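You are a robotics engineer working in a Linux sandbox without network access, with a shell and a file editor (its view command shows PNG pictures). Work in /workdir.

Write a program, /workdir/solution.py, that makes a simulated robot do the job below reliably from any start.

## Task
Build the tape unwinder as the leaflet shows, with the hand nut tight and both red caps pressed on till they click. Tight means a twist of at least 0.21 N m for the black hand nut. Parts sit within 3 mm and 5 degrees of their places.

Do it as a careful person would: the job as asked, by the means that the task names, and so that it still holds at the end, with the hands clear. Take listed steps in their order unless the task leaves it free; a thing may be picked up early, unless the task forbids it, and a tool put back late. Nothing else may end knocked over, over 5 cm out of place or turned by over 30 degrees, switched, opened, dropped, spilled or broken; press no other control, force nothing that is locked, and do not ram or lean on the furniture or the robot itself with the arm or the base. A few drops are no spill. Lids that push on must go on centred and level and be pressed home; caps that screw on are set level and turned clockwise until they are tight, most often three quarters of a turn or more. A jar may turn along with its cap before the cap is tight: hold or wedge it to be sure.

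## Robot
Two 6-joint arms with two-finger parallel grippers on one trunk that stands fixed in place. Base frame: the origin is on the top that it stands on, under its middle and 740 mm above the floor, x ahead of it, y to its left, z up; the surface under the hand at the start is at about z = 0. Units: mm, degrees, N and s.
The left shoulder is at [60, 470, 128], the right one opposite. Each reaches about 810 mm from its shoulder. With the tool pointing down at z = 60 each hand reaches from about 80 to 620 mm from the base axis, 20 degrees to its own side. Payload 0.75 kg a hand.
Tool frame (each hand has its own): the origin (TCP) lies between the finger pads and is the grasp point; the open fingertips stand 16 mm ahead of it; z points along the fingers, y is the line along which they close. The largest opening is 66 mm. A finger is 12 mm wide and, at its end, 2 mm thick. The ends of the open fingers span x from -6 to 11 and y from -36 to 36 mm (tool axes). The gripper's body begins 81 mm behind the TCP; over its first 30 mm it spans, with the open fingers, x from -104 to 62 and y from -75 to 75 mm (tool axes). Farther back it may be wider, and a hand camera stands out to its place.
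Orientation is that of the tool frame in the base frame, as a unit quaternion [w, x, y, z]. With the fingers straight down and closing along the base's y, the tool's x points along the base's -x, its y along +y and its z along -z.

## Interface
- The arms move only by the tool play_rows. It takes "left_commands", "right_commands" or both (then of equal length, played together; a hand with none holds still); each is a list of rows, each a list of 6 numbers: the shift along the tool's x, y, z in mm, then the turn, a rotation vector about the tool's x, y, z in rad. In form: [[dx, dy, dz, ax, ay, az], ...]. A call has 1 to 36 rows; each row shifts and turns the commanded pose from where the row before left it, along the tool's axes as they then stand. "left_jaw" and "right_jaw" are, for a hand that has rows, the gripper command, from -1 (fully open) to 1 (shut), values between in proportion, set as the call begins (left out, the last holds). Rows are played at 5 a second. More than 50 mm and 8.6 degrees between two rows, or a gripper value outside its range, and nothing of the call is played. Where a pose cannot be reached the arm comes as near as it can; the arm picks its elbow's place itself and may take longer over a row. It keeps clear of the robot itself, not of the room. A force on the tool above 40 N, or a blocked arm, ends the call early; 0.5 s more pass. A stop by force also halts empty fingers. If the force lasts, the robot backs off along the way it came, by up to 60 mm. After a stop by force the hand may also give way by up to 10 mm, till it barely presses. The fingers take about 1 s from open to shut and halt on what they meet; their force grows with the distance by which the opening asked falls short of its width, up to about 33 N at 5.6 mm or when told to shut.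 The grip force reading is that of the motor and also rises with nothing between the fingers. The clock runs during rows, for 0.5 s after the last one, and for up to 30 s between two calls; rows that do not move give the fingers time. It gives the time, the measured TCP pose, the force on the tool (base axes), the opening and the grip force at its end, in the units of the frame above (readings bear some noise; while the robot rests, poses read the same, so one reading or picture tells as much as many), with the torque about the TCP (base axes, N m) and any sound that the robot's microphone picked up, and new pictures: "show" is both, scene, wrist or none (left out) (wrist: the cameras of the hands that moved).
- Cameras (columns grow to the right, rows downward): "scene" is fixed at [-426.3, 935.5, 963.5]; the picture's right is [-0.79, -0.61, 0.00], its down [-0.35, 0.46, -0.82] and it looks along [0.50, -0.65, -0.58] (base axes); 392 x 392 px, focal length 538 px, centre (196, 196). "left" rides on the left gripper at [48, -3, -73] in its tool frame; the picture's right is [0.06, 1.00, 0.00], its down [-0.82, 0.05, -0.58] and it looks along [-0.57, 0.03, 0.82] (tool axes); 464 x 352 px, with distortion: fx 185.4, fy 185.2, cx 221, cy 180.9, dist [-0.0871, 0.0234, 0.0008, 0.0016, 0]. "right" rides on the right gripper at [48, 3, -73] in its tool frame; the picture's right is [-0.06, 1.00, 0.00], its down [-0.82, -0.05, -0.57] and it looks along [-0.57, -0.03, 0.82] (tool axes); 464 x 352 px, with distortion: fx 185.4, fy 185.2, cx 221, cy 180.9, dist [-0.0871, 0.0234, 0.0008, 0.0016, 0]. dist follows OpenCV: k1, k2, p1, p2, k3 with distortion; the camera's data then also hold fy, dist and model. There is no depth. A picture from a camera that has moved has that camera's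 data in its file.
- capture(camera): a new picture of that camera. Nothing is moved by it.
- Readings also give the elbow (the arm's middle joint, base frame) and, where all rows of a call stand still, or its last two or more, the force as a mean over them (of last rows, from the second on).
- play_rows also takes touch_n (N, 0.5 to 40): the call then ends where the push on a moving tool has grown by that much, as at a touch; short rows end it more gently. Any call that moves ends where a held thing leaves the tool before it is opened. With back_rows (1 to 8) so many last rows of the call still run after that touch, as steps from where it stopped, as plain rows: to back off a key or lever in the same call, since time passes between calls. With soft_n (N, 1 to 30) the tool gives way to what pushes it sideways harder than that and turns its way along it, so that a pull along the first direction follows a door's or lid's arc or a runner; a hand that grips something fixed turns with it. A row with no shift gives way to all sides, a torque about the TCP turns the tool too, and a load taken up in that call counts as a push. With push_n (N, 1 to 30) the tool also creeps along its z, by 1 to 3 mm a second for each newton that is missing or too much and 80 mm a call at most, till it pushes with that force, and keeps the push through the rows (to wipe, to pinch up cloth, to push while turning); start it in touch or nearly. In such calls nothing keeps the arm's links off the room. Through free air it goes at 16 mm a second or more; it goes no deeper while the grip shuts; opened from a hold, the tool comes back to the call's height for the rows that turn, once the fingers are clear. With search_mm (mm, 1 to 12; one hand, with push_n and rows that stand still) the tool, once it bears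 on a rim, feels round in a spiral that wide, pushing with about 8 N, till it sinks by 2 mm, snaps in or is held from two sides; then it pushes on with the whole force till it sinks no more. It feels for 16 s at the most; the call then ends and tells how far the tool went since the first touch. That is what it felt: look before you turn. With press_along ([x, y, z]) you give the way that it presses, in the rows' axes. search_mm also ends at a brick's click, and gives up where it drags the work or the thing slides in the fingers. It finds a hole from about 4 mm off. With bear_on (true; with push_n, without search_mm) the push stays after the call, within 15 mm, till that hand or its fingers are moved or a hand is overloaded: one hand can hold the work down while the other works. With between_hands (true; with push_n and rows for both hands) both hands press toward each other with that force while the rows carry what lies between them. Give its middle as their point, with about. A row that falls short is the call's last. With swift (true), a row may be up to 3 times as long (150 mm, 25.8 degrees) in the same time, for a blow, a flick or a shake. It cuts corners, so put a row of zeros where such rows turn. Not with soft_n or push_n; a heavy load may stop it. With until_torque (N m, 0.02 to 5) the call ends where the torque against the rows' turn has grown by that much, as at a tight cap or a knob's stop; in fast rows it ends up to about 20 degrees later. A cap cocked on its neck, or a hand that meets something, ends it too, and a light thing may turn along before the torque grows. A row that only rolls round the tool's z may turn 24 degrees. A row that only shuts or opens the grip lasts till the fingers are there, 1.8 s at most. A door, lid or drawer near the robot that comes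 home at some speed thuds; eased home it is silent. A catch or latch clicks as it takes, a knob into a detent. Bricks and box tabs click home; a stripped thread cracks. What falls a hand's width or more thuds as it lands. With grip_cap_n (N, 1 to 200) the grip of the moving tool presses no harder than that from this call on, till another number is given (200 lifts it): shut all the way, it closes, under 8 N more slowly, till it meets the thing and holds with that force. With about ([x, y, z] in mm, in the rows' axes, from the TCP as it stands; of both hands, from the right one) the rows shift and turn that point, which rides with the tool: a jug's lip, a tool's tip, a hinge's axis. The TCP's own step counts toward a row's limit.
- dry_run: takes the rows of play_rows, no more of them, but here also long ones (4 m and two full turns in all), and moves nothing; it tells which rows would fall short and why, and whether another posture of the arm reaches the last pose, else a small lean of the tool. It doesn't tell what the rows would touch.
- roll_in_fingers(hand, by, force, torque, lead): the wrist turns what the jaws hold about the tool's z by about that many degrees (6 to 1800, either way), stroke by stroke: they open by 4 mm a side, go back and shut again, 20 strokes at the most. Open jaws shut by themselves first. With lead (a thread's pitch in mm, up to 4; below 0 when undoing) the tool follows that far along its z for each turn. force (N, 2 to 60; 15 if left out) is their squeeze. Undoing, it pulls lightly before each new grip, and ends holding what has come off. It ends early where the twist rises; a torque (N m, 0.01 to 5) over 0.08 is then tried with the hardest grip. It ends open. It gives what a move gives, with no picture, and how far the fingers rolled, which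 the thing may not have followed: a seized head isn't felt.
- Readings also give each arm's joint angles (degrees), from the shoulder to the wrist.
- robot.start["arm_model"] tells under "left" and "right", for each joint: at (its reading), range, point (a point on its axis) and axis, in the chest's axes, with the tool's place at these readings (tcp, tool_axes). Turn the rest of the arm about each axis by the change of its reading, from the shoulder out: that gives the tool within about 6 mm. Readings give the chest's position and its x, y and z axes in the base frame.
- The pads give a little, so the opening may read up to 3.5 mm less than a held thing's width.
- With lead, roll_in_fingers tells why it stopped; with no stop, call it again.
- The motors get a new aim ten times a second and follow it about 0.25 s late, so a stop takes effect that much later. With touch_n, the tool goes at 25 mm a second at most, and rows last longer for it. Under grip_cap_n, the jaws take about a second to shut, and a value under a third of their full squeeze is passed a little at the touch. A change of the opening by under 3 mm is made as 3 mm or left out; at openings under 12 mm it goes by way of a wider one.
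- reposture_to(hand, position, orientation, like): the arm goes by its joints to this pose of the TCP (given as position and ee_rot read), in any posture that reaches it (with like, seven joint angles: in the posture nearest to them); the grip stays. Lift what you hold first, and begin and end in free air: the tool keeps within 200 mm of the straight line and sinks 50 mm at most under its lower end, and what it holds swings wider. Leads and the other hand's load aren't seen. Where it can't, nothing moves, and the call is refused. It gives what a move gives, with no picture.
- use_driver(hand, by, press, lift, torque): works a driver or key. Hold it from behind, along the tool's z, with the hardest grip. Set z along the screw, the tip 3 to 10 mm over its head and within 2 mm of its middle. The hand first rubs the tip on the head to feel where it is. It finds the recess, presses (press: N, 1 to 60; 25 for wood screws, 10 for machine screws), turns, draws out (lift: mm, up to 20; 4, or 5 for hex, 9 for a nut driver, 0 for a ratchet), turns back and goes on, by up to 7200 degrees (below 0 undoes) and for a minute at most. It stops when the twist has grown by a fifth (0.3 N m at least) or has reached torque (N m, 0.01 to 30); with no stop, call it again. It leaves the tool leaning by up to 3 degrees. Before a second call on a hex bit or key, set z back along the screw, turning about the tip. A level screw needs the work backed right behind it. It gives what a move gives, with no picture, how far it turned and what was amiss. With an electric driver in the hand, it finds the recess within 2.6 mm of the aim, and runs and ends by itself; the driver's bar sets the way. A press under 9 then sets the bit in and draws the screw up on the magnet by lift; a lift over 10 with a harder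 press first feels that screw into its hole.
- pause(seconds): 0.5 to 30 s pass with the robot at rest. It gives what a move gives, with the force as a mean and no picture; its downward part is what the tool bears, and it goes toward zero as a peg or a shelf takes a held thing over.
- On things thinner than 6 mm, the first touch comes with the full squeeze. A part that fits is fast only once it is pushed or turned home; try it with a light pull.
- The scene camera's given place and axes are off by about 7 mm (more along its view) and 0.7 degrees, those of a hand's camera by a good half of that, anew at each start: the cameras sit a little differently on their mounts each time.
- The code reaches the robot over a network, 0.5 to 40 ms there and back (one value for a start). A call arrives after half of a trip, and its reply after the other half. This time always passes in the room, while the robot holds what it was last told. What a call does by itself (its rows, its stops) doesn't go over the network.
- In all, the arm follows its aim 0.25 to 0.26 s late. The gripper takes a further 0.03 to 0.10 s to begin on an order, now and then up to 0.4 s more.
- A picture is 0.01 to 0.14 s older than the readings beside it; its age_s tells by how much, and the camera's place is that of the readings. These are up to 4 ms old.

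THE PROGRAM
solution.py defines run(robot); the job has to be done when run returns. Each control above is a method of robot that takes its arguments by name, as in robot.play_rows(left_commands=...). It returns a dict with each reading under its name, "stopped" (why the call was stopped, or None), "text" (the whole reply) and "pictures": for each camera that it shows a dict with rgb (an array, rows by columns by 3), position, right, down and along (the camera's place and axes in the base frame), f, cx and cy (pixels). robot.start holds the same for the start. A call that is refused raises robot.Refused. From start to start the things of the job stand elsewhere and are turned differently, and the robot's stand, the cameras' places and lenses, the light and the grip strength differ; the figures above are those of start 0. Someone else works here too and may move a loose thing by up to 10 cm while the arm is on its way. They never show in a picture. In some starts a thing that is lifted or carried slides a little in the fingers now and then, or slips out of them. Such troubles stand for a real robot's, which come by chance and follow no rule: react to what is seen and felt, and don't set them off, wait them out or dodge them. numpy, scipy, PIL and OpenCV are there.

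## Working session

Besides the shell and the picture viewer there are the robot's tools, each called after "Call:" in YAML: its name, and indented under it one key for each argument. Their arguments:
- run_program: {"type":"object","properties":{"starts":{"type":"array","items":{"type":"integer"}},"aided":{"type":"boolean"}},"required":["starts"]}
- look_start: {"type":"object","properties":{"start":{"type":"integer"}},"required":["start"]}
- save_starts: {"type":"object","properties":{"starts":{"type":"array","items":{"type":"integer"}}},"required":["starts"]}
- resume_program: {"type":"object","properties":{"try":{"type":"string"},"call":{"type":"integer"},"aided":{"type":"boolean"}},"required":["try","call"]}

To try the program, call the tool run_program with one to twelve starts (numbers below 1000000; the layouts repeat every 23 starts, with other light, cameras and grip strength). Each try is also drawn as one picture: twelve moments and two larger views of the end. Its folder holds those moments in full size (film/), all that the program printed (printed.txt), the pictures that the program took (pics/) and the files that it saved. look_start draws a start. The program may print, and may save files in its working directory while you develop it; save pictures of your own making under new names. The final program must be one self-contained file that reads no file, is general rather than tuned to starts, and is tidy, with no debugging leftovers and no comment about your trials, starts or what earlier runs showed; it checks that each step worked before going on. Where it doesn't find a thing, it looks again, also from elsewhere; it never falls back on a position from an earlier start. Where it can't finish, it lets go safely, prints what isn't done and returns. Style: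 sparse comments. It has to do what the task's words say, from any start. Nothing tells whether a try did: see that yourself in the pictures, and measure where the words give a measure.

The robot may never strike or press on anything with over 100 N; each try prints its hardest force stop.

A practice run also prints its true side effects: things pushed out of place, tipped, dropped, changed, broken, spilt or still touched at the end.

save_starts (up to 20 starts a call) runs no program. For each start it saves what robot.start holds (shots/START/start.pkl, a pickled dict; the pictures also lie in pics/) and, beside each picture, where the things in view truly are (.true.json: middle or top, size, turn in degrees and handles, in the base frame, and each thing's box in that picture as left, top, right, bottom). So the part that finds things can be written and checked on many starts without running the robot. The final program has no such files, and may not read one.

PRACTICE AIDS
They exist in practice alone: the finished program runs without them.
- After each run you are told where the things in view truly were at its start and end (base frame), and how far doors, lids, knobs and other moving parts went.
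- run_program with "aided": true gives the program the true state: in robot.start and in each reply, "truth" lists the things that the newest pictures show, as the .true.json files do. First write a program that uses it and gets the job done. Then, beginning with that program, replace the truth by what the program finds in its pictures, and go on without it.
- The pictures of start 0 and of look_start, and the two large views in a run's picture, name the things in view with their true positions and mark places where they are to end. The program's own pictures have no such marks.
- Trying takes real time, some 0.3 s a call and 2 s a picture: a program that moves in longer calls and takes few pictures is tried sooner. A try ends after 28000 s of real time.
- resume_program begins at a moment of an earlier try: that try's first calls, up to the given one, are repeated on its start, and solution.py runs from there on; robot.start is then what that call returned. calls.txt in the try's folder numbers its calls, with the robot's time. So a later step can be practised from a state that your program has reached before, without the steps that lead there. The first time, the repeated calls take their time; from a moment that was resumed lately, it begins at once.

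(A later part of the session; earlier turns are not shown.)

```bash
cd /workdir; cat src/f_find.py src/g_plan.py
```

```text
SLIDING = (3, 3, 0.01, 1e-4, 1e-4, 0.03)
LEVEL = (2, 2, 2, 1e-3, 1e-3, 1e-3)
CELL = 2.0
GRID = np.stack(np.meshgrid(np.arange(-60, 700, CELL), np.arange(-700, 700, CELL), [0.0], indexing="ij"), -1)[:, :, 0]


def cells(points):
    index = np.clip(np.round((points - GRID[0, 0])[..., :2] / CELL).astype(int), 0, np.array(GRID.shape[:2]) - 1)
    return index[..., 0], index[..., 1]


def offsets_within(reach):
    steps = np.arange(-int(reach / CELL), int(reach / CELL) + 1) * CELL
    return np.stack(np.meshgrid(steps, steps, indexing="ij"), -1)


def disc(radius):
    return (norm(offsets_within(radius)) <= radius + 0.9).astype(np.uint8)


def grown(mask, radius):
    return cv2.distanceTransform((~mask).astype(np.uint8), cv2.DIST_L2, 5) <= radius / CELL


def correlate(values, window):
    return cv2.filter2D(values.astype(np.float32), -1, window.astype(np.float32), borderType=cv2.BORDER_CONSTANT)


class Relief:
    """The height of what stands on the bench, as a map over the grid."""

    def __init__(self, things, floor=0.0):
        self.height, self.widened = np.zeros(GRID.shape[:2], np.float32) + floor, {}
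        for thing in things:
            near = norm((GRID - thing.middle)[..., :2]) < thing.shapes[0].radius + 20
            top = 400 * (1 - thing.first_hit(GRID[near] + 400 * UP, GRID[near], 0))
            self.height[near] = np.maximum(self.height[near], top)

    def clearance(self, points, margin):
        """How far the points stay above everything within a margin of them."""
        if margin not in self.widened:
            self.widened[margin] = cv2.dilate(self.height, disc(margin))
        return np.min(points[..., 2] - self.widened[margin][cells(points)], -1)


class Mosaic:
    """What most views see on a surface of a given height, as a map over the grid."""

    def __init__(self, views, height):
        points = GRID + np.multiply.outer(height, UP)
        layers = np.full((len(views) + 1,) + GRID.shape, 255, np.uint8)
        count = np.zeros(GRID.shape[:2], int)
        for view, layer in zip(views, layers):
            near = np.nonzero(norm(points - view.p) < 420)
            pixels = view.project(points[near])
            clear = sample(view.clear, pixels, cv2.INTER_NEAREST) > 0
            seen = tuple(index[clear] for index in near)
            layer[seen] = sample(view.rgb, pixels[clear])
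            count[seen] += 1
        layers.sort(0)
        middles = np.stack([np.maximum(count - 1, 0) // 2, count // 2])[..., None]
        self.colour = np.take_along_axis(layers, middles, 0).mean(0).astype(np.float32)
        self.seen = count > 0
        self.lightness = np.log(self.colour.mean(2) + 5)
        self.shares = (self.colour[..., :2] + 1) / (self.colour.sum(2, keepdims=True) + 3)
        red, green, blue = np.take_along_axis(layers, count[None, ..., None] // 3, 0)[0].transpose(2, 0, 1) + 1.0
        self.green = np.clip(40 * (green - np.maximum(red, blue)) / (red + green + blue), 0, 1)

    def mean(self, feature, window):
        """Around each cell, the mean of a feature over the seen cells of a window."""
        total, share = (correlate(x, window / window.sum()) for x in (feature * self.seen, self.seen))
        return np.where(share > 0.4, total / np.maximum(share, 0.4), np.nan)

    def bench_top(self):
        green = ~grown(self.green < 0.9, 15)
        if not green.any():
            raise Trouble("the bench is not in view")
        hull = cv2.convexHull(cv2.findNonZero(green.astype(np.uint8)))
        return grown(cv2.fillConvexPoly(np.zeros(green.shape, np.uint8), hull, 1) > 0, 10)

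    def rectangle(self, plate, free):
        """The likeliest place and turn of a grey plate on the green bench."""
        grey, best = (1 - 2 * self.green) * self.seen * free, []
        for yaw in rad(np.arange(0, 180, 3)):
            beyond = np.max(np.abs(offsets_within(plate.radius + 10) @ rot_z(yaw)[:2, :2]) - plate.high[:2], -1)
            inside, outside = (beyond < -1) & (beyond > -13), (beyond > 1) & (beyond < 7)
            worth = correlate(grey, inside / inside.sum() - outside / outside.sum())
            best.append((worth.max(), GRID.reshape(-1, 3)[worth.argmax()], rot_z(yaw)))
        return max(best, key=lambda entry: entry[0])[1:]

    def candidates(self, kind, free, count):
        """The places that look most like a part of this kind."""
        radius, offsets = kind.shape.radius, offsets_within(kind.shape.radius + 10)
        distance = norm(offsets)
        face = (distance < radius - 1) & (distance >= kind.shape.bore * (not kind.shape.blind))
        around = (distance > radius + 3) & (distance < radius + 10)
        likeness = np.exp(-0.5 * (norm(self.shares - kind.colour) / (0.04 if kind.shade else 0.07)) ** 2)
        feature = likeness * (0.15 if kind.shade else 1) + kind.shade * self.lightness
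        sector = np.arctan2(offsets[..., 1], offsets[..., 0]) // (np.pi / 4) % 8
        contrast = self.mean(feature, face) - np.sort([self.mean(feature, around & (sector == i)) for i in range(8)], 0)[5]
        slope = cv2.Sobel(self.lightness, -1, 0, 1) + 1j * cv2.Sobel(self.lightness, -1, 1, 0)
        lie = slope ** 2 / (np.abs(slope) ** 2 + 0.15 ** 2)
        rims = (np.abs(distance - radius) < 1.5) | (np.abs(distance - kind.shape.bore) < 1.5)
        window = rims * np.exp(2j * np.arctan2(offsets[..., 1], offsets[..., 0])) / rims.sum()
        roundness = correlate(lie.real, window.real) + correlate(lie.imag, window.imag)
        worth = np.nan_to_num((np.tanh(contrast) + 0.7 * roundness) * (self.mean(likeness, face) > 0.25)) * free
        places = []
        while len(places) < count and worth.max() > 0.1:
            places.append(GRID.reshape(-1, 3)[worth.argmax()])
            worth[norm(GRID - places[-1]) < radius + 4] = 0
        return places


def views_of(point, views, count):
    """The nearest views that show all around the point."""
    around = point + 15 * np.vstack([np.eye(3), -np.eye(3)])
    return sorted((view for view in views if view.sees(around).all()),
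                  key=lambda view: norm(view.p - point) / np.sqrt(max(unit(point - view.p) @ view.R[:, 2], 0.01)))[:count]


def best_of(things, views, others=()):
    return max(((thing.score(views, others), thing) for thing in things), key=lambda entry: entry[0])


def best_match(starts, views, shifts, spread, others=(), keep=6):
    """Matches each start against the views and fits the most promising; returns the best score and pose."""
    matches = sorted((start.matched(views[:4], shifts, others) for start in starts), key=lambda entry: -entry[0])
    return best_of([thing.fitted(views, spread, others) for _, thing in matches[:keep]], views, others)


def resolve(kind, spot, views, others, content=1.0):
    """Tries the ways in which a part can stand, lean or lie on a spot; returns the best score and pose."""
    radius, height = kind.shape.radius, kind.shape.height
    shifts = lattice(1.5, 10, 10, 6)
    standing = best_match([kind.at(spot, np.eye(3))], views, shifts, LEVEL, others)
    if standing[0] > content:
        return standing
    starts, step = [], 5 if radius > 30 else 15
    for tilt in rad(np.arange(step, 31 if radius > 30 else 91 if kind.reversible else 181, step)):
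        rise = radius * np.sin(tilt) + height / 2 * abs(np.cos(tilt))
        for yaw in np.linspace(0, 2 * np.pi, 1 + int(2 * np.pi * np.sin(tilt) / rad(step)), endpoint=False):
            R = rot_z(yaw) @ rot_y(tilt)
            starts.append(kind.at(spot + UP * rise - R[:, 2] * height / 2, R))
    score, part = best_match(starts + [standing[1]], views, shifts, [2, 2, 2, 0.2, 0.2, 0.2], others)
    if standing[0] > score - 0.025:
        return standing
    return score, part.flipped() if kind.reversible and part.axis[2] < 0 else part


def find_plate(thing, yaws, views):
    starts = [thing.at(thing.p, thing.R @ rot_z(yaw)) for yaw in rad(yaws)]
    return best_match(starts, views_of(thing.p, views, 12), lattice(1.0, 10, 10, 0), SLIDING, keep=3)


class Bench:
    """What stands where: the base with the parts already on it, kit boards, loose parts and clutter."""

    def __init__(self, calibration):
        views = calibration.views
        mosaic = Mosaic(views, 12.0)
        self.top, self.loose, self.boards = mosaic.bench_top(), [], []
        self.columns = [Thing([TRUNK], np.zeros(3), np.eye(3))] + [
            Thing([TURRET], sight.kin.shoulder * [1, 1, 0], np.eye(3)) for sight in calibration.sights]
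        self.base = Thing([BASE_PLATE, SPINDLE, *POSTS], np.zeros(3), np.eye(3))
        self.find_base(views)
        calibration.refine(self.base, views_of(self.base.middle, views, 24))
        self.cloud, self.clutter = calibration.cloud(), np.zeros(self.top.shape, np.float32)
        for _ in range(2):
            p, R = mosaic.rectangle(KIT_BOARD, self.top & (Relief(self.fixtures()).height == 0))
            score, board = find_plate(Thing([KIT_BOARD], p, R), np.r_[-3:3.1:0.5], views)
            if score > 0.25:
                self.boards.append(board)

    def fixtures(self):
        return [self.base] + self.boards

    def others(self, part=None):
        return [self.base] + [other for other in self.loose if other is not part]

    def relief(self, without=None, floor=0):
        return Relief(self.columns + self.boards + self.others(without), np.maximum(self.clutter, floor))

    def find_base(self, views):
        p, R = Mosaic(views, 14.0).rectangle(BASE_PLATE, self.top)
        score, base = find_plate(self.base.at(p, R), np.r_[-4:5, 176:185], views)
        if score < 0.35:
            raise Trouble("the unwinder's base is not to be seen")
        self.base = base

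    def track_base(self, views, others=()):
        """Follows the base where it has been nudged; tells whether it is still about there."""
        if len(self.base.evidence(views, others)) < 50:
            return True
        base = self.base.fitted(views, (0.7, 0.7, 0.01, 1e-4, 1e-4, 0.006), others, (2.5, 2, 1.5, 1.5))
        score = base.score(views, others)
        starts = [base.at(base.p, base.R @ rot_z(yaw)) for yaw in rad(np.arange(-6, 7, 1.5))]
        far_score, far = best_match(starts, views, lattice(1.0, 12, 12, 0), SLIDING, others, keep=2)
        if max(score, far_score) < 0.33:
            return False
        self.base = far if far_score > score + 0.08 else base
        return True

    def on_pin(self, pin, height):
        return self.base.p + self.base.R @ np.r_[pin.foot[:2], height]

    def take_stock(self, kinds, views):
        """Finds the large parts, takes what else is large for clutter, and finds the small parts."""
        self.loose, self.clutter = [], 0 * self.clutter
        self.search([kind for kind in kinds if kind.shape.radius > 30], views)
        unknown = (Mosaic(views, 6.0).green < 0.5) & self.top & ~grown(self.relief().height > 0, 10)
        unknown = grown(~grown(~unknown, 27), 31) & unknown
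        self.clutter[unknown] = 30
        tall = self.cloud[unknown[cells(self.cloud)] & (self.cloud[:, 2] > 30)]
        if len(tall) > 10:
            tall = tall[cKDTree(tall).query(tall, 5)[0][:, -1] < 20]
        if len(tall) > 10:
            distance, nearest = cKDTree(tall[:, :2]).query(GRID[unknown][:, :2], 3)
            heights = np.median(tall[nearest, 2], 1) + 10 + distance[:, 0] / 2
            self.clutter[unknown] = np.where(distance[:, 0] < 150, heights, 30)
        self.search([kind for kind in kinds if kind.shape.radius <= 30], views)

    def search(self, kinds, views, within=True, hints=()):
        """Adds the parts of these kinds that the views show, the clearest first."""
        ground = cv2.morphologyEx(Relief(self.fixtures()).height, cv2.MORPH_OPEN, disc(16))
        free = self.top & within & ~grown(Relief(self.loose, self.clutter).height > 0, 6)
        mosaics = {level: Mosaic(views, ground + level) for level in {kind.level for kind in kinds}}
        found, wanted = [], list(kinds)
        for kind in dict.fromkeys(kinds):
            for place in [*hints, *mosaics[kind.level].candidates(kind, free, 5 + 2 * kinds.count(kind))]:
                spot = place + UP * ground[cells(place)]
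                near = views_of(spot + UP * kind.level, views, 6)
                clear = sum(score > 0.6 and part.kind is kind and not self.taken(part) for score, part in found)
                if len(near) > 1 and clear < kinds.count(kind):
                    found.append(resolve(kind, spot, near, self.others(), 0.62))
        for score, part in sorted(found, key=lambda entry: -entry[0]):
            if score > 0.3 and part.kind in wanted and not self.taken(part):
                self.loose.append(part)
                wanted.remove(part.kind)
        return found

    def taken(self, part):
        """Whether something that is already known stands in its place."""
        middle = part.middle[None]
        return (self.base.hides(middle, middle + UP, 1.0)[0]
                or any(norm(other.middle - part.middle) < 14 for other in self.loose))


PAD = np.array([2.0, 0.0, 11.0])
SHUT_TIPS = np.array([3.0, 0.0, 17.0])


def finger_points(opening):
    """Points on the outside of both fingers (tool axes)."""
    sections = [(17, -1.5, 8, 2), (10, -4, 9.5, 4), (2, -7, 11, 7.5), (-8, -10.5, 13, 12), (-20, -15, 15.5, 18),
                (-36, -21, 18.5, 26), (-55, -28, 22, 32)]
    return np.array([[x, side * (opening / 2 + y), z] for z, far, near, thickness in sections for side in (1, -1)
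                     for x in np.linspace(far, near, 3) for y in (0, thickness)])


BODY = np.vstack([lattice(15.0, 75, 75, 0) * [1.107, 1, 1] + [-21, 0, -81],
                  lattice(15.0, 75, 75, 0) * [1.107, 1, 1] + [-21, 0, -111],
                  [[x, y, z] for x, z in ((65, -61), (78, -80)) for y in (-21, -7, 7, 21)],
                  *(circle(-UP * back, 60, 15)[0] for back in (150, 200, 240))])


def tool_poses(thing, hold, step=15):
    """The tool's poses all round a thing's axis, when it holds the thing as `hold` says (tool axes)."""
    frame = rot_z(heading(thing.axis)) @ rot_y(np.arccos(np.clip(thing.axis[2], -1, 1)))
    for spin in rad(np.arange(0, 360, step)):
        R = frame @ rot_z(spin) @ hold.R.T
        yield thing.p - R @ hold.p, R


def pose_cost(arm, p, R, fingers, relief, rise):
    """How awkward and how tight a pose is; infinite if the arm cannot come down to it."""
    if R[2, 2] > -0.5:
        return np.inf
    joints = [arm.kin.solve(p + UP * height, R) for height in (0, rise)]
    if not all(arm.kin.comfortable(q) for q in joints):
        return np.inf
    fingers, body = p + fingers @ R.T, p + BODY @ R.T
    room = relief.clearance(fingers, 2)
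    if room < -3 or relief.clearance(body, 8) < 2:
        return np.inf
    return (angle_between(R[:, 2], -UP) / 30 + 4 * abs(R[2, 1]) + abs(joints[0][5]) / 5 + abs(joints[0][3]) / 2
            + max(0, rad(35) + arm.kin.crank - joints[1][2]) * 3
            + 0.3 * max(0, 1 - room) + np.clip(-relief.clearance(fingers, 6) / 5, 0, 0.6)
            + 0.4 * (relief.clearance(body, 20) < 2)
            + sum(norm(p - place) < 60 and norm(turn_vector(R @ axes.T)) < rad(20) for place, axes in arm.failed_at))


def best_pose(arm, thing, hold, opening, relief, rise):
    fingers = finger_points(opening)
    return min(((pose_cost(arm, p, R, fingers, relief, rise), p, R) for p, R in tool_poses(thing, hold)),
               key=lambda entry: entry[0])


def holds(kind, pitches):
    """Ways to hold a part (tool axes), each with a cost."""
    for pitch, shallow, side in itertools.product(pitches, (0, 2.5, 5), (1, -1)[:1 + bool(kind.grip_offset)]):
        R = tool_frame(0, rad(pitch)).T
        grip = UP * kind.grip_height + [0, side * kind.grip_offset, 0]
        yield min(abs(pitch), 45) / 30 + shallow / 5, kind.at(PAD + UP * shallow - R @ grip, R)


@dataclass
class Move:
    cost: float
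    arm: Arm = None
    part: Thing = None
    hold: Thing = None
    pose: tuple = None
    goal: Thing = None


def plan_move(arms, part, goals, relief, rise, limit=np.inf):
    """The easiest way for one arm to take a part to one of the goals, which it must reach from `rise` above."""
    kind, best = part.kind, Move(limit)
    pitches = [0, 15, -15, 30, -30, 45, -40, 52] + ([] if goals[0].axis[2] > 0.5 else [90, -90, 135, -135])
    ends = [part, part.flipped()] if kind.reversible and part.axis[2] < 0.5 else [part]
    for (cost, hold), arm, end in itertools.product(holds(kind, pitches), arms, ends):
        if cost >= best.cost or norm((part.p - arm.kin.shoulder)[:2]) > 820:
            continue
        pick_cost, p, R = best_pose(arm, end, hold, kind.opening, relief, 35)
        for goal in goals:
            if cost + pick_cost < best.cost:
                total = cost + pick_cost + best_pose(arm, goal, hold, kind.release, relief, rise)[0]
                if total < best.cost:
                    best = Move(total, arm, end, hold, (p, R), goal)
    return best


def free_spots(bench, relief, radius, cost, count):
    """Level places with room for a part, the cheapest first."""
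    barred = ~bench.top | (bench.clutter > 0) | (Relief(bench.others()).height > 0)
    around = disc(radius + 10)
    level = cv2.dilate(relief.height, around) - cv2.erode(relief.height, around) < 1
    spots = (GRID + np.multiply.outer(relief.height, UP))[level & ~grown(barred, radius + 20) & (GRID[..., 0] > 60)]
    spots = spots[np.argsort(cost(spots))]
    chosen = []
    while len(spots) and len(chosen) < count:
        chosen.append(spots[0])
        spots = spots[norm(spots - spots[0]) > 50]
    return chosen


def plan_fitting(arms, bench, part, seat, rise):
    """The move that takes a part to its seat, or else one that sets it down where it is easier to take."""
    kind, relief = part.kind, bench.relief(without=part)
    direct = plan_move(arms, part, [seat], relief, rise)
    if direct.cost < 4:
        return direct
    giver, taker = (min(arms, key=lambda arm: norm(arm.kin.shoulder - p)) for p in (part.p, seat.p))
    spots = free_spots(bench, relief, kind.shape.radius, lambda spots: sum(
        (norm((spots - arm.kin.shoulder)[:, :2]) - 380) ** 2 for arm in (giver, taker)), 8)
    best = direct
    for spot in spots:
        standing = kind.at(spot, np.eye(3))
        onward = plan_move(arms, standing, [seat], relief, rise, best.cost - 1).cost + 1
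        move = plan_move(arms, part, [standing], relief, 35, best.cost - onward)
        if move.arm:
            best = replace(move, cost=move.cost + onward)
    if not best.arm and part.axis[2] < 0.5 and kind.shape.radius < 30:
        lying = [rot_z(heading(giver.kin.shoulder - spot)) @ rot_y(np.pi / 2) for spot in spots]
        goals = [kind.at(spot + UP * kind.shape.radius - R[:, 2] * kind.shape.height / 2, R) for spot, R in zip(spots, lying)]
        best = plan_move(arms, part, goals, relief, 35) if goals else best
    if not best.arm:
        raise Trouble(f"there is no way to take the {kind.name}")
    return best


def viewing_pose(arm, point, swing, pitch, relief):
    """Joint angles from which the hand's camera looks at a point, as nearly as wished; None if there are none."""
    hand = np.vstack([finger_points(66), BODY])
    ways = itertools.product((0, 15, -15, 30, -30, 50, -50), (0, 15, 30, 45), (0, 15, 30, 50, 75, 110))
    for more_swing, more_pitch, back in sorted(ways, key=lambda way: abs(way[0]) + 1.5 * way[1] + way[2]):
        R = tool_frame(heading(point - arm.kin.shoulder) + rad(swing + more_swing), rad(pitch + more_pitch))
        p = point - R @ [-40 - back / 2, 0, 68 + back]
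        q = arm.kin.solve(p, R)
        if arm.kin.comfortable(q) and relief.clearance(p + hand @ R.T, 20) > 15 and p[2] > 70:
            return q
    return None
```

```bash
cd /workdir; cat src/h_job.py; cat dev/hooks.py
```

```text
@dataclass
class Step:
    kind: Kind
    pin: Turned
    seat: float  # the height of its foot when it is home
    rest: float  # and when it is merely put on

    @property
    def top(self):
        return self.pin.foot[2] + self.pin.height


STEPS = [Step(CORK, SPINDLE, 16, 16), Step(BLUE, SPINDLE, 28, 28), Step(ROLL, SPINDLE, 32, 32),
         Step(BLACK, SPINDLE, 57, 57), Step(SPACER, SPINDLE, 82, 82), Step(NUT, SPINDLE, 94, 101),
         *(Step(ROLLER, post, 16, 16) for post in POSTS), *(Step(CAP, post, 48.5, 50) for post in POSTS)]

# Stations for the hand cameras: radius, azimuth, height, yaw, pitch, roll.
CALIBRATING = [(330, 20, 210, 25, 25, 0), (440, 45, 190, -45, 20, 12), (300, 65, 230, -50, 30, -15),
               (400, 68, 170, -25, 10, 15), (450, 20, 180, 50, 15, -10), (230, 35, 170, 0, 15, 10)]
SURVEYING = [(200, -15, 200, 0, -8, 0), (210, 40, 200, 0, -10, 0), (210, 92, 200, -10, -8, 0),
             (350, 80, 200, -15, -10, 0), (350, 45, 200, 15, -10, 0), (340, 0, 200, -10, -10, 0),
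             (470, -5, 200, 0, -5, 0), (460, 28, 200, -15, -5, 0), (470, 52, 200, 10, -5, 0), (540, 60, 200, 0, 12, 0)]
PARKING = (260, 0, 260)


class Job:
    def __init__(self, robot):
        self.arms = [Arm(robot, side) for side in ("left", "right")]
        self.steps, self.bench, self.surveys, self.up_to_date = list(STEPS), None, 0, False

    def nearest_arm(self, point):
        return min(self.arms, key=lambda arm: norm(arm.kin.shoulder - point))

    def go(self, arm, goal, **options):
        for other in self.arms:
            if other is not arm:
                self.park(other)
        return self.travel(arm, goal, **options)

    def travel(self, arm, goal, **options):
        """Goes up, across and down to the goal, no higher than it takes."""
        arm.parked, arm.aim = False, arm.q
        relief = self.bench.relief(floor=40) if self.bench else Relief([])
        points = [finger_points(arm.width), finger_points(options.get("opening", arm.width)), BODY]
        if arm.held:
            points.append(arm.held.p + arm.held.shapes[0].outline(np.zeros(3), 6)[0] @ arm.held.R.T)
        points = np.vstack(points)
        for height, radius in ((0, np.inf), (100, np.inf), (140, np.inf), (180, np.inf), (180, 400), (230, 400)):
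            up, over = arm.raised(arm.aim, height, radius), arm.raised(goal, height, radius)
            path = arm.sweep(up, over)
            if all(relief.clearance(p + points @ R.T, 20) > 12 for p, R in map(arm.kin.pose, [up] + path)):
                break
        if up is not arm.aim:
            path = arm.sweep(arm.aim, up, pace=25) + [up] + path
        if over is not goal:
            path += [over] + arm.sweep(over, goal, pace=25)
        view = arm.play(path, **options)
        if view is None and norm(arm.pose[0] - arm.kin.pose(goal)[0]) > 35:
            arm.failed_at.append(arm.kin.pose(goal))
            raise Trouble(f"the {arm.side} arm was held up on its way")
        return view

    def park(self, arm):
        if not arm.parked:
            self.travel(arm, arm.station(*PARKING))
            arm.parked = True

    def survey(self):
        """Looks the whole bench over, each time from somewhat different places."""
        stations = np.array(SURVEYING if self.bench else CALIBRATING + SURVEYING, float)
        stations += np.array([(0, 0, 0, 0, 0, 0), (-20, -8, 0, 25, 0, 0), (-10, 5, 10, -25, 0, 0)])[self.surveys % 3]
        self.surveys += 1
        views, replies = [], []
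        for arm in self.arms:
            for station in stations:
                views.append(self.go(arm, arm.station(*station), opening=66, look=True))
                replies.append(arm.reply)
        if self.bench:
            self.bench.find_base(views)
        else:
            calibration = Calibration([arm.sight for arm in self.arms], replies)
            self.bench, views = Bench(calibration), calibration.views
        self.bench.take_stock([step.kind for step in self.steps], views)
        self.up_to_date = True

    def look_at(self, part, angles):
        arm, relief = self.nearest_arm(part.p), Relief([part], self.bench.relief().height)
        poses = [viewing_pose(arm, part.middle, swing, pitch, relief) for swing, pitch in angles]
        poses = [q for q in poses if q is not None]
        if poses and abs(poses[-1][5] - arm.q[5]) < abs(poses[0][5] - arm.q[5]):
            poses.reverse()
        return [self.go(arm, q, opening=66, look=True) for q in poses]

    def locate(self, kind, seat):
        """Looks closely at a part of this kind, following it if it has been moved; returns it with the views."""
        for _ in range(4):
            guess = min((part for part in self.bench.loose if part.kind is kind),
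                        key=lambda part: norm(part.p - seat), default=None)
            if guess is None:
                break
            views = self.look_at(guess, [(-65, 0), (0, 15), (65, 0)])
            self.bench.loose.remove(guess)
            self.bench.search([kind], views, norm((GRID - guess.middle)[..., :2]) < 150, [guess.middle * [1, 1, 0]])
            for part in self.bench.loose:
                if part.kind is kind and norm(part.middle - guess.middle) < 20:
                    return part, views
        self.up_to_date = False
        raise Trouble(f"the {kind.name} was not found")

    def pick(self, move, views):
        arm, part, kind, (p, R) = move.arm, move.part, move.part.kind, move.pose
        way = unit(R[:, 1] * R[2, 1] - UP)
        self.go(arm, arm.kin.solve(p - 34 * way, R), opening=kind.opening)
        arm.settle(p - 20 * way, R, 1.0, way, PAD)
        view = arm.look()
        score, seen = best_match([part], [view], lattice(1.0, 8, 8, 0), (1, 1, 0.3, 0.01, 0.01, 0.01), [self.bench.base])
        if score < 0.55 * part.score(views, [self.bench.base]) or norm(seen.middle - part.middle) > 3:
            raise Trouble(f"the {kind.name} has been moved")
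        arm.failed_at.append(move.pose)
        if arm.lower(PAD, p + R @ PAD, way) > 4:
            raise Trouble(f"the fingers did not get round the {kind.name}")
        arm.play([], rest=5, opening=0)
        if abs(arm.width - kind.grip_width) > 4:
            arm.open(min(66, max(kind.opening, arm.width + 10)))
            raise Trouble(f"the {kind.name} was not gripped")
        arm.held = seen.relative(*arm.pose)
        arm.held.p[1] += move.hold.middle[1] - arm.held.middle[1]
        self.bench.loose = [other for other in self.bench.loose if norm(other.middle - part.middle) > 1]
        self.feel_out(arm, arm.shift(UP * 30, pace=6, look=True))

    def feel_out(self, arm, view):
        """Finds how the part sits in the fingers, where it may have slid."""
        seen_by_tool = copy.copy(view)
        seen_by_tool.p, seen_by_tool.R = arm.sight.mount
        views, others = [seen_by_tool], [self.bench.base.relative(*view.tool)]
        held = arm.held.fitted(views, (0.8, 0.4, 0.6, 0.015, 0.02, 0.015), others)
        starts = [held.moved(np.r_[0, 0, 0, 0, tilt, 0]) for tilt in rad(np.arange(-24, 25, 4))]
        score, slid = best_match(starts, views, lattice(1.0, 7, 0, 8), (2, 0.4, 2, 0.03, 0.1, 0.03), others, keep=4)
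        arm.held = slid if score > held.score(views, others) + 0.06 else held

    def bring(self, arm, goal, rise):
        """Carries the held part to above its goal; returns the tool's axes there."""
        cost, p, R = best_pose(arm, goal, arm.held, goal.kind.release, self.bench.relief(), rise)
        if cost == np.inf:
            raise Trouble(f"the {goal.kind.name} is not held so that it can be put there")
        self.go(arm, arm.raised(arm.kin.solve(p + UP * rise, R), p[2] + rise + 12, np.inf))
        return R

    def release(self, arm, clear_height):
        arm.ease()
        arm.open(arm.held.kind.release)
        arm.lift(SHUT_TIPS, clear_height)

    def set_down(self, arm, goal):
        R = self.bring(arm, goal, 35)
        self.feel_out(arm, arm.look())
        R = frame_along(goal.axis) @ frame_along(R @ arm.held.axis).T @ R if goal.axis[2] > 0.5 else R
        arm.settle(goal.middle + UP * 12 - R @ arm.held.middle, R, 2.0, tries=3)
        arm.lower(arm.held.middle, goal.middle - UP * 1.5)
        self.release(arm, goal.middle[2] + 40)
        self.bench.loose.append(goal)

    def align(self, arm, step, R, nudge):
        """Holds the part upright just over its pin."""
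        for attempt in range(4):
            view = arm.look()
            self.feel_out(arm, view)
            if not self.bench.track_base([view], [arm.held.carried(*view.tool)]):
                self.up_to_date = False
                raise Trouble("the base has been moved")
            part, target = arm.held.carried(*arm.pose), self.bench.on_pin(step.pin, step.top + 4) + nudge
            if attempt and norm((part.p - target)[:2]) < 0.7 and angle_between(part.axis, UP) < 2.5:
                return
            R = frame_along(R @ arm.held.axis).T @ R
            arm.settle(target - R @ arm.held.p, R, 0.4, point=arm.held.p)

    def put_on(self, arm, step):
        goal = step.kind.at(self.bench.on_pin(step.pin, step.rest), np.eye(3))
        R = self.bring(arm, goal, step.top + 10 - step.rest)
        for nudge in ((0, 0), (0.7, 0), (-0.7, 0), (0, 0.7), (0, -0.7)):
            self.align(arm, step, R, R @ [*nudge, 0] * [1, 1, 0])
            gap = arm.lower(arm.held.p, self.bench.on_pin(step.pin, step.rest))
            if gap > 2.5:
                self.feel_out(arm, arm.look())
                gap = arm.where(arm.held.p)[2] - step.rest
            if gap < 4:
                return self.release(arm, max(step.top, step.rest + step.kind.shape.height) + 15)
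            arm.lift(arm.held.p, step.top + 10)
        raise Trouble(f"the {step.kind.name} does not go on")

    def inspect(self, step):
        """The part as it sits on its pin; None if it is not there."""
        kind, bench = step.kind, self.bench
        expected = kind.at(bench.on_pin(step.pin, step.rest), np.eye(3))
        views = self.look_at(expected, [(-55, 10), (55, 10)])
        if not bench.track_base(views, [expected]):
            self.up_to_date = False
            raise Trouble("the base has been moved")
        home = kind.at(bench.on_pin(step.pin, step.seat), np.eye(3))
        starts = [home.at(home.p + UP * rise, home.R) for rise in np.arange(0, step.top - step.seat + 4, 5)]
        score, part = best_match(starts, views, lattice(0.8, 0.8, 0.8, 2.4), (1, 1, 2, 0.03, 0.03, 0.01), [bench.base], 3)
        return part if score > 0.4 else None

    def over_pin(self, step, point, height, opening, tolerance):
        """Holds a point of the empty, upright tool over a pin; returns the arm."""
        target = self.bench.on_pin(step.pin, height)
        arm = self.nearest_arm(target)
        R = tool_frame(heading(target - arm.kin.shoulder))
        q = arm.kin.solve(target + UP * 10 - R @ point, R)
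        if q is None:
            raise Trouble(f"the {step.kind.name} is out of reach")
        self.go(arm, q, opening=opening)
        arm.settle(target - R @ point, R, tolerance, point=point)
        return arm

    def tighten(self, step, nut):
        """Runs the nut down stroke by stroke, then twists it until the wrist feels it tight."""
        tips, height = UP * 17, nut.p[2] + 4
        arm = self.over_pin(step, tips, nut.p[2] + 24, 44, 0.6)
        arm.lower(tips, self.bench.on_pin(step.pin, height))
        idle = []
        try:
            for _ in range(16):
                arm.roll(-150 - np.degrees(arm.kin.spin * arm.q[5]))
                idle.append(abs(arm.twist))
                miss = self.bench.on_pin(step.pin, height) - arm.where(tips)
                if norm(miss) > 1.5:
                    arm.shift(0.8 * miss, pace=2)
                arm.play([], rest=3, opening=0, grip_cap_n=12)
                if abs(arm.width - NUT.grip_width) > 4:
                    raise Trouble("the hand nut was not gripped")
                arm.roll(300, until_torque=0.1)
                if arm.reply["stopped"] and self.twist_tight(arm, np.median(idle)):
                    return True
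                arm.open(42)
                height = max(step.seat + 4, height - 1)
            return False
        finally:
            arm.play([], rest=3, opening=44, grip_cap_n=200)
            arm.lift(tips, step.top + 25)

    @staticmethod
    def twist_tight(arm, friction):
        arm.play([], rest=3, opening=0, grip_cap_n=200)
        recent = [0, 0]
        while np.degrees(arm.kin.spin * arm.q[5]) < 155 and len(recent) < 70:
            arm.roll(5)
            recent.append(arm.twist - friction)
            if min(recent[-2:]) > 0.32:
                return True
        return False

    def press(self, step, cap):
        """Presses the cap with the shut fingertips, harder each time, until it clicks."""
        top = cap.p[2] + CAP.shape.height
        arm = self.over_pin(step, SHUT_TIPS, top + 6, 0, 0.7)
        arm.lower(SHUT_TIPS, self.bench.on_pin(step.pin, top))
        for force in (12, 18, 24, 30):
            arm.play([], rest=8, push_n=force)
            if self.clicked():
                break
        arm.lift(SHUT_TIPS, top + 25)
        return self.clicked()

    def clicked(self):
        return any(max(arm.heard.rfind("snap"), arm.heard.rfind("click")) > arm.heard.rfind("pop") for arm in self.arms)

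    def let_go(self):
        """Sets down whatever a hand still holds."""
        for arm in self.arms:
            if arm.held:
                kind, here = arm.held.kind, arm.pose[0]
                spots = free_spots(self.bench, self.bench.relief(), kind.shape.radius,
                                   lambda spots: norm(spots - here) + norm(spots - arm.kin.shoulder) * 1.2, 6)
                for spot in spots:
                    if arm.held:
                        with suppress(Trouble):
                            self.set_down(arm, kind.at(spot, np.eye(3)))
            if arm.held:
                arm.lower(arm.held.middle, arm.where(arm.held.middle) * [1, 1, 0])
                self.release(arm, 150)

    def fit(self, step):
        """Goes on looking and acting until the part is seen to be home and, where it has to be, fast."""
        kind, handled, fast, reason = step.kind, False, False, "it did not stay in its place"
        fasten = {NUT: self.tighten, CAP: self.press}.get(kind)
        for arm in self.arms:
            arm.heard, arm.failed_at = "", []
        for _ in range(14):
            try:
                if not self.up_to_date:
                    self.survey()
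                part = self.inspect(step) if handled else None
                off = None if part is None else part.p - self.bench.on_pin(step.pin, step.seat)
                on = part is not None and norm(off[:2]) < 2 and angle_between(part.axis, UP) < 4
                if on and abs(off[2]) < 2 and (fast or not fasten):
                    foot = np.r_[step.pin.foot[:2], step.seat]
                    self.bench.base.shapes.append(Turned(kind.shape.profile, kind.shape.bore, foot, kind.shape.blind))
                    return
                if on and fasten and part.p[2] < step.rest + 4:
                    fast = fasten(step, part)
                    continue
                seat = kind.at(self.bench.on_pin(step.pin, step.rest), np.eye(3))
                part, views = (part, []) if part else self.locate(kind, seat.p)
                move = plan_fitting(self.arms, self.bench, part, seat, step.top + 10 - step.rest)
                self.pick(move, views)
                fast = False
                if move.goal is seat:
                    handled = True
                    self.put_on(move.arm, step)
                else:
                    self.set_down(move.arm, move.goal)
            except Trouble as trouble:
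                reason = trouble
                self.let_go()
        raise Trouble(f"{kind.name}: {reason}")


def run(robot):
    job = Job(robot)
    try:
        while job.steps:
            job.fit(job.steps[0])
            job.steps.pop(0)
    except (Trouble, robot.Refused) as trouble:
        print(f"Stopped at the {trouble}. Not done:", ", ".join(step.kind.name for step in job.steps))
    for action in (job.let_go, *(partial(job.park, arm) for arm in job.arms)):
        with suppress(Trouble, robot.Refused):
            action()


# ---- development only ----
import pickle, time, traceback, functools, os
np.set_printoptions(precision=2, suppress=True, linewidth=220)
LOG = open('log.txt', 'w'); DEV = type('D', (), dict(n=0, t=0, pics=0, depth=0, truth=[], job=None, t0=time.time()))
def say(*a): print(f'{DEV.n:4d}', ' ' * DEV.depth, *a, file=LOG, flush=True)
class Logged:
    def __init__(s, r):
        s.r = r; s.start = r.start; s.Refused = r.Refused; s.f = open('log.pkl', 'wb'); s.put('start', {}, r.start)
    def put(s, n, k, d):
        pickle.dump((n, k, d), s.f); s.f.flush()
    def __getattr__(s, n):
        f = getattr(s.r, n)
        def g(**k):
            try: d = f(**k)
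            except s.Refused as e: say('REFUSED', e); raise
            DEV.n += 1; DEV.t = d['time']; s.put(n, k, d)
            if d.get('pictures') and 'truth' in d: DEV.truth = d['truth']
            if d.get('stopped') and 'torque grew' not in d['stopped']: say('STOPPED', d['stopped'])
            if d.get('heard'): say('HEARD', d['heard'])
            return d
        return g
TRUE = {CORK: 'cork brake ring', BLUE: 'blue flange', ROLL: 'film roll', BLACK: 'black flange', SPACER: 'spacer collar', NUT: 'black hand nut', ROLLER: 'guide roller', CAP: 'post cap'}
def true_of(kind): return [(t['centre'], t['tilt']) for t in DEV.truth if t['name'] == TRUE[kind]] or ''
def snap(v, things, name, at=None):
    im = cv2.resize(v.rgb, None, fx=3, fy=3, interpolation=cv2.INTER_CUBIC)
    for t in things:
        for u in v.project(t.outline(v, [o for o in things if o is not t])[0]): cv2.circle(im, tuple(((u * 3 + 1) * 16).astype(int)), 14, (255, 0, 255), -1, cv2.LINE_AA, 4)
    cv2.imwrite(f'v{DEV.n:03d}_{name}.jpg', im[::-1, ::-1, ::-1])
def brief(t): return 'None' if t is None else f'{t.middle} tilt {angle_between(t.axis, UP):.1f}'
def hook(cls, name, before=None, after=None):
    f = getattr(cls, name); static = isinstance(cls.__dict__[name], staticmethod)
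    @functools.wraps(f)
    def g(*a, **k):
        c = before(*a, **k) if before else None
        DEV.depth += 1
        try: r = f(*a, **k)
        except Trouble as e:
            if not getattr(e, 'said', 0): say('TROUBLE in', name, e); e.said = 1
            raise
        finally: DEV.depth -= 1
        if after: after(c, r, *a, **k)
        return r
    setattr(cls, name, staticmethod(g) if static else g)
def keep(j, step):
    say('=====', step.kind.name, f't={DEV.t:.0f} real={time.time() - DEV.t0:.0f} cpu={time.process_time():.0f}')
    if j.bench:
        b = j.bench
        pickle.dump(dict(left=len(j.steps), top=b.top, clutter=b.clutter, cloud=b.cloud, base=(b.base.p, b.base.R), boards=[(x.p, x.R) for x in b.boards], loose=[(x.kind.name, x.p, x.R) for x in b.loose],
                         arms=[(a.sight.offsets, a.sight.mount, a.sight.stated_mount, a.parked) for a in j.arms], model={k: a.robot.start[k] for k in ('arm_model',) for a in j.arms}), open(f'state{DEV.n:03d}.pkl', 'wb'))
hook(Job, 'fit', keep)
hook(Job, 'survey', None, lambda c, r, j: say('survey: base', j.bench.base.p, f'{np.degrees(heading(j.bench.base.R[:, 0])):.1f} boards {len(j.bench.boards)};', '; '.join(f'{p.kind.name} {p.middle.round().astype(int)} {angle_between(p.axis, UP):.0f}' for p in j.bench.loose)))
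def a_search(c, r, b, kinds, views, *x):
    say('search', ' '.join(f"{p.kind.name.split()[-1] if len(kinds) > 1 else ''}{'*' if p in b.loose else ''}{s:.2f}" for s, p in r), *([brief(p) for s, p in r if p in b.loose] + [true_of(kinds[0])] if len(kinds) == 1 else []))
    if len(views) < 5 and views: snap(views[1], [p for s, p in r if p in b.loose], 'see')
hook(Bench, 'search', None, a_search)
hook(Job, 'pick', lambda j, m, v: say('pick', m.arm.side, f'cost {m.cost:.1f} hold pitch {angle_between(m.hold.axis, -UP):.0f} tool tilt {angle_between(m.pose[1][:, 2], -UP):.0f}', 'hold', m.hold.p, 'goal', m.goal.p), lambda c, r, j, m, v: say('width', m.arm.width))
def a_feel(c, r, j, arm, view):
    h = arm.held; w = h.carried(*view.tool)
    say('hold', h.p, h.axis, 'moved', h.p - c.p, f'{angle_between(h.axis, c.axis):.1f} score {c.carried(*view.tool).score([view], [j.bench.base]):.2f}>{w.score([view], [j.bench.base]):.2f}', true_of(h.kind)); snap(view, [w, j.bench.base], 'held')
hook(Job, 'feel_out', lambda j, arm, v: arm.held, a_feel)
hook(Bench, 'track_base', lambda b, v, o=(): b.base, lambda c, r, b, v, o=(): say('base', r, (b.base.p - c.p)[:2], f'{np.degrees(heading((c.R.T @ b.base.R)[:, 0])):.2f} score {b.base.score(v, o):.2f} n {len(b.base.evidence(v, o))}'))
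hook(Arm, 'settle', lambda a, *x, **k: DEV.n, lambda c, r, a, p, R, tol, way=-UP, point=np.zeros(3), **k: say('settle', DEV.n - c, 'miss', a.where(point) - p - R @ point, f'{np.degrees(norm(turn_vector(a.pose[1] @ R.T))):.1f}'))
TRACE = []
def a_shift(c, r, a, *x, **k): TRACE.append((a.pose, a.force))
hook(Arm, 'shift', None, a_shift)
hook(Arm, 'lower', lambda *a, **k: TRACE.clear(), lambda c, r, a, point, target, way=-UP: say(f'lower gap {r:.1f}:', ' '.join('{2:.0f}({0:.1f},{1:.1f})f{3:.0f}'.format(*(p + R @ point - target), -f @ way) for (p, R), f in TRACE)))
hook(Arm, 'roll', None, lambda c, r, a, d, **k: say(f'roll {d:.0f} q {np.degrees(a.q[5]):.0f} M {a.twist} w {a.width} at', a.pose[0] - DEV.job.bench.on_pin(SPINDLE, 0), 'stop' if a.reply['stopped'] else ''))
def a_look(c, r, j, *a): DEV.views = r
hook(Job, 'look_at', None, a_look)
def a_insp(c, r, j, step):
    b = j.bench; say('inspect', None if r is None else (r.p - b.on_pin(step.pin, step.seat), f'tilt {angle_between(r.axis, UP):.1f} score {r.score(DEV.views, [b.base]):.2f}'), true_of(step.kind))
    for i, v in enumerate(DEV.views): snap(v, [b.base] + ([r] if r else []), f'insp{i}')
hook(Job, 'inspect', None, a_insp)
for name in ('tighten', 'press', 'set_down', 'put_on', 'locate', 'travel', 'align', 'bring'): hook(Job, name, None, (lambda name: lambda c, r, *a, **k: say(name, '->', r) if name in ('tighten', 'press', 'set_down') else None)(name))
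_init = Job.__init__
def init(j, robot): _init(j, robot); DEV.job = j
Job.__init__ = init
_run = run
def run(robot):
    try: _run(Logged(robot))
    except Exception: say(traceback.format_exc()); raise
    say('END', f't={DEV.t:.0f} real={time.time() - DEV.t0:.0f} cpu={time.process_time():.0f} left', len(DEV.job.steps))
```

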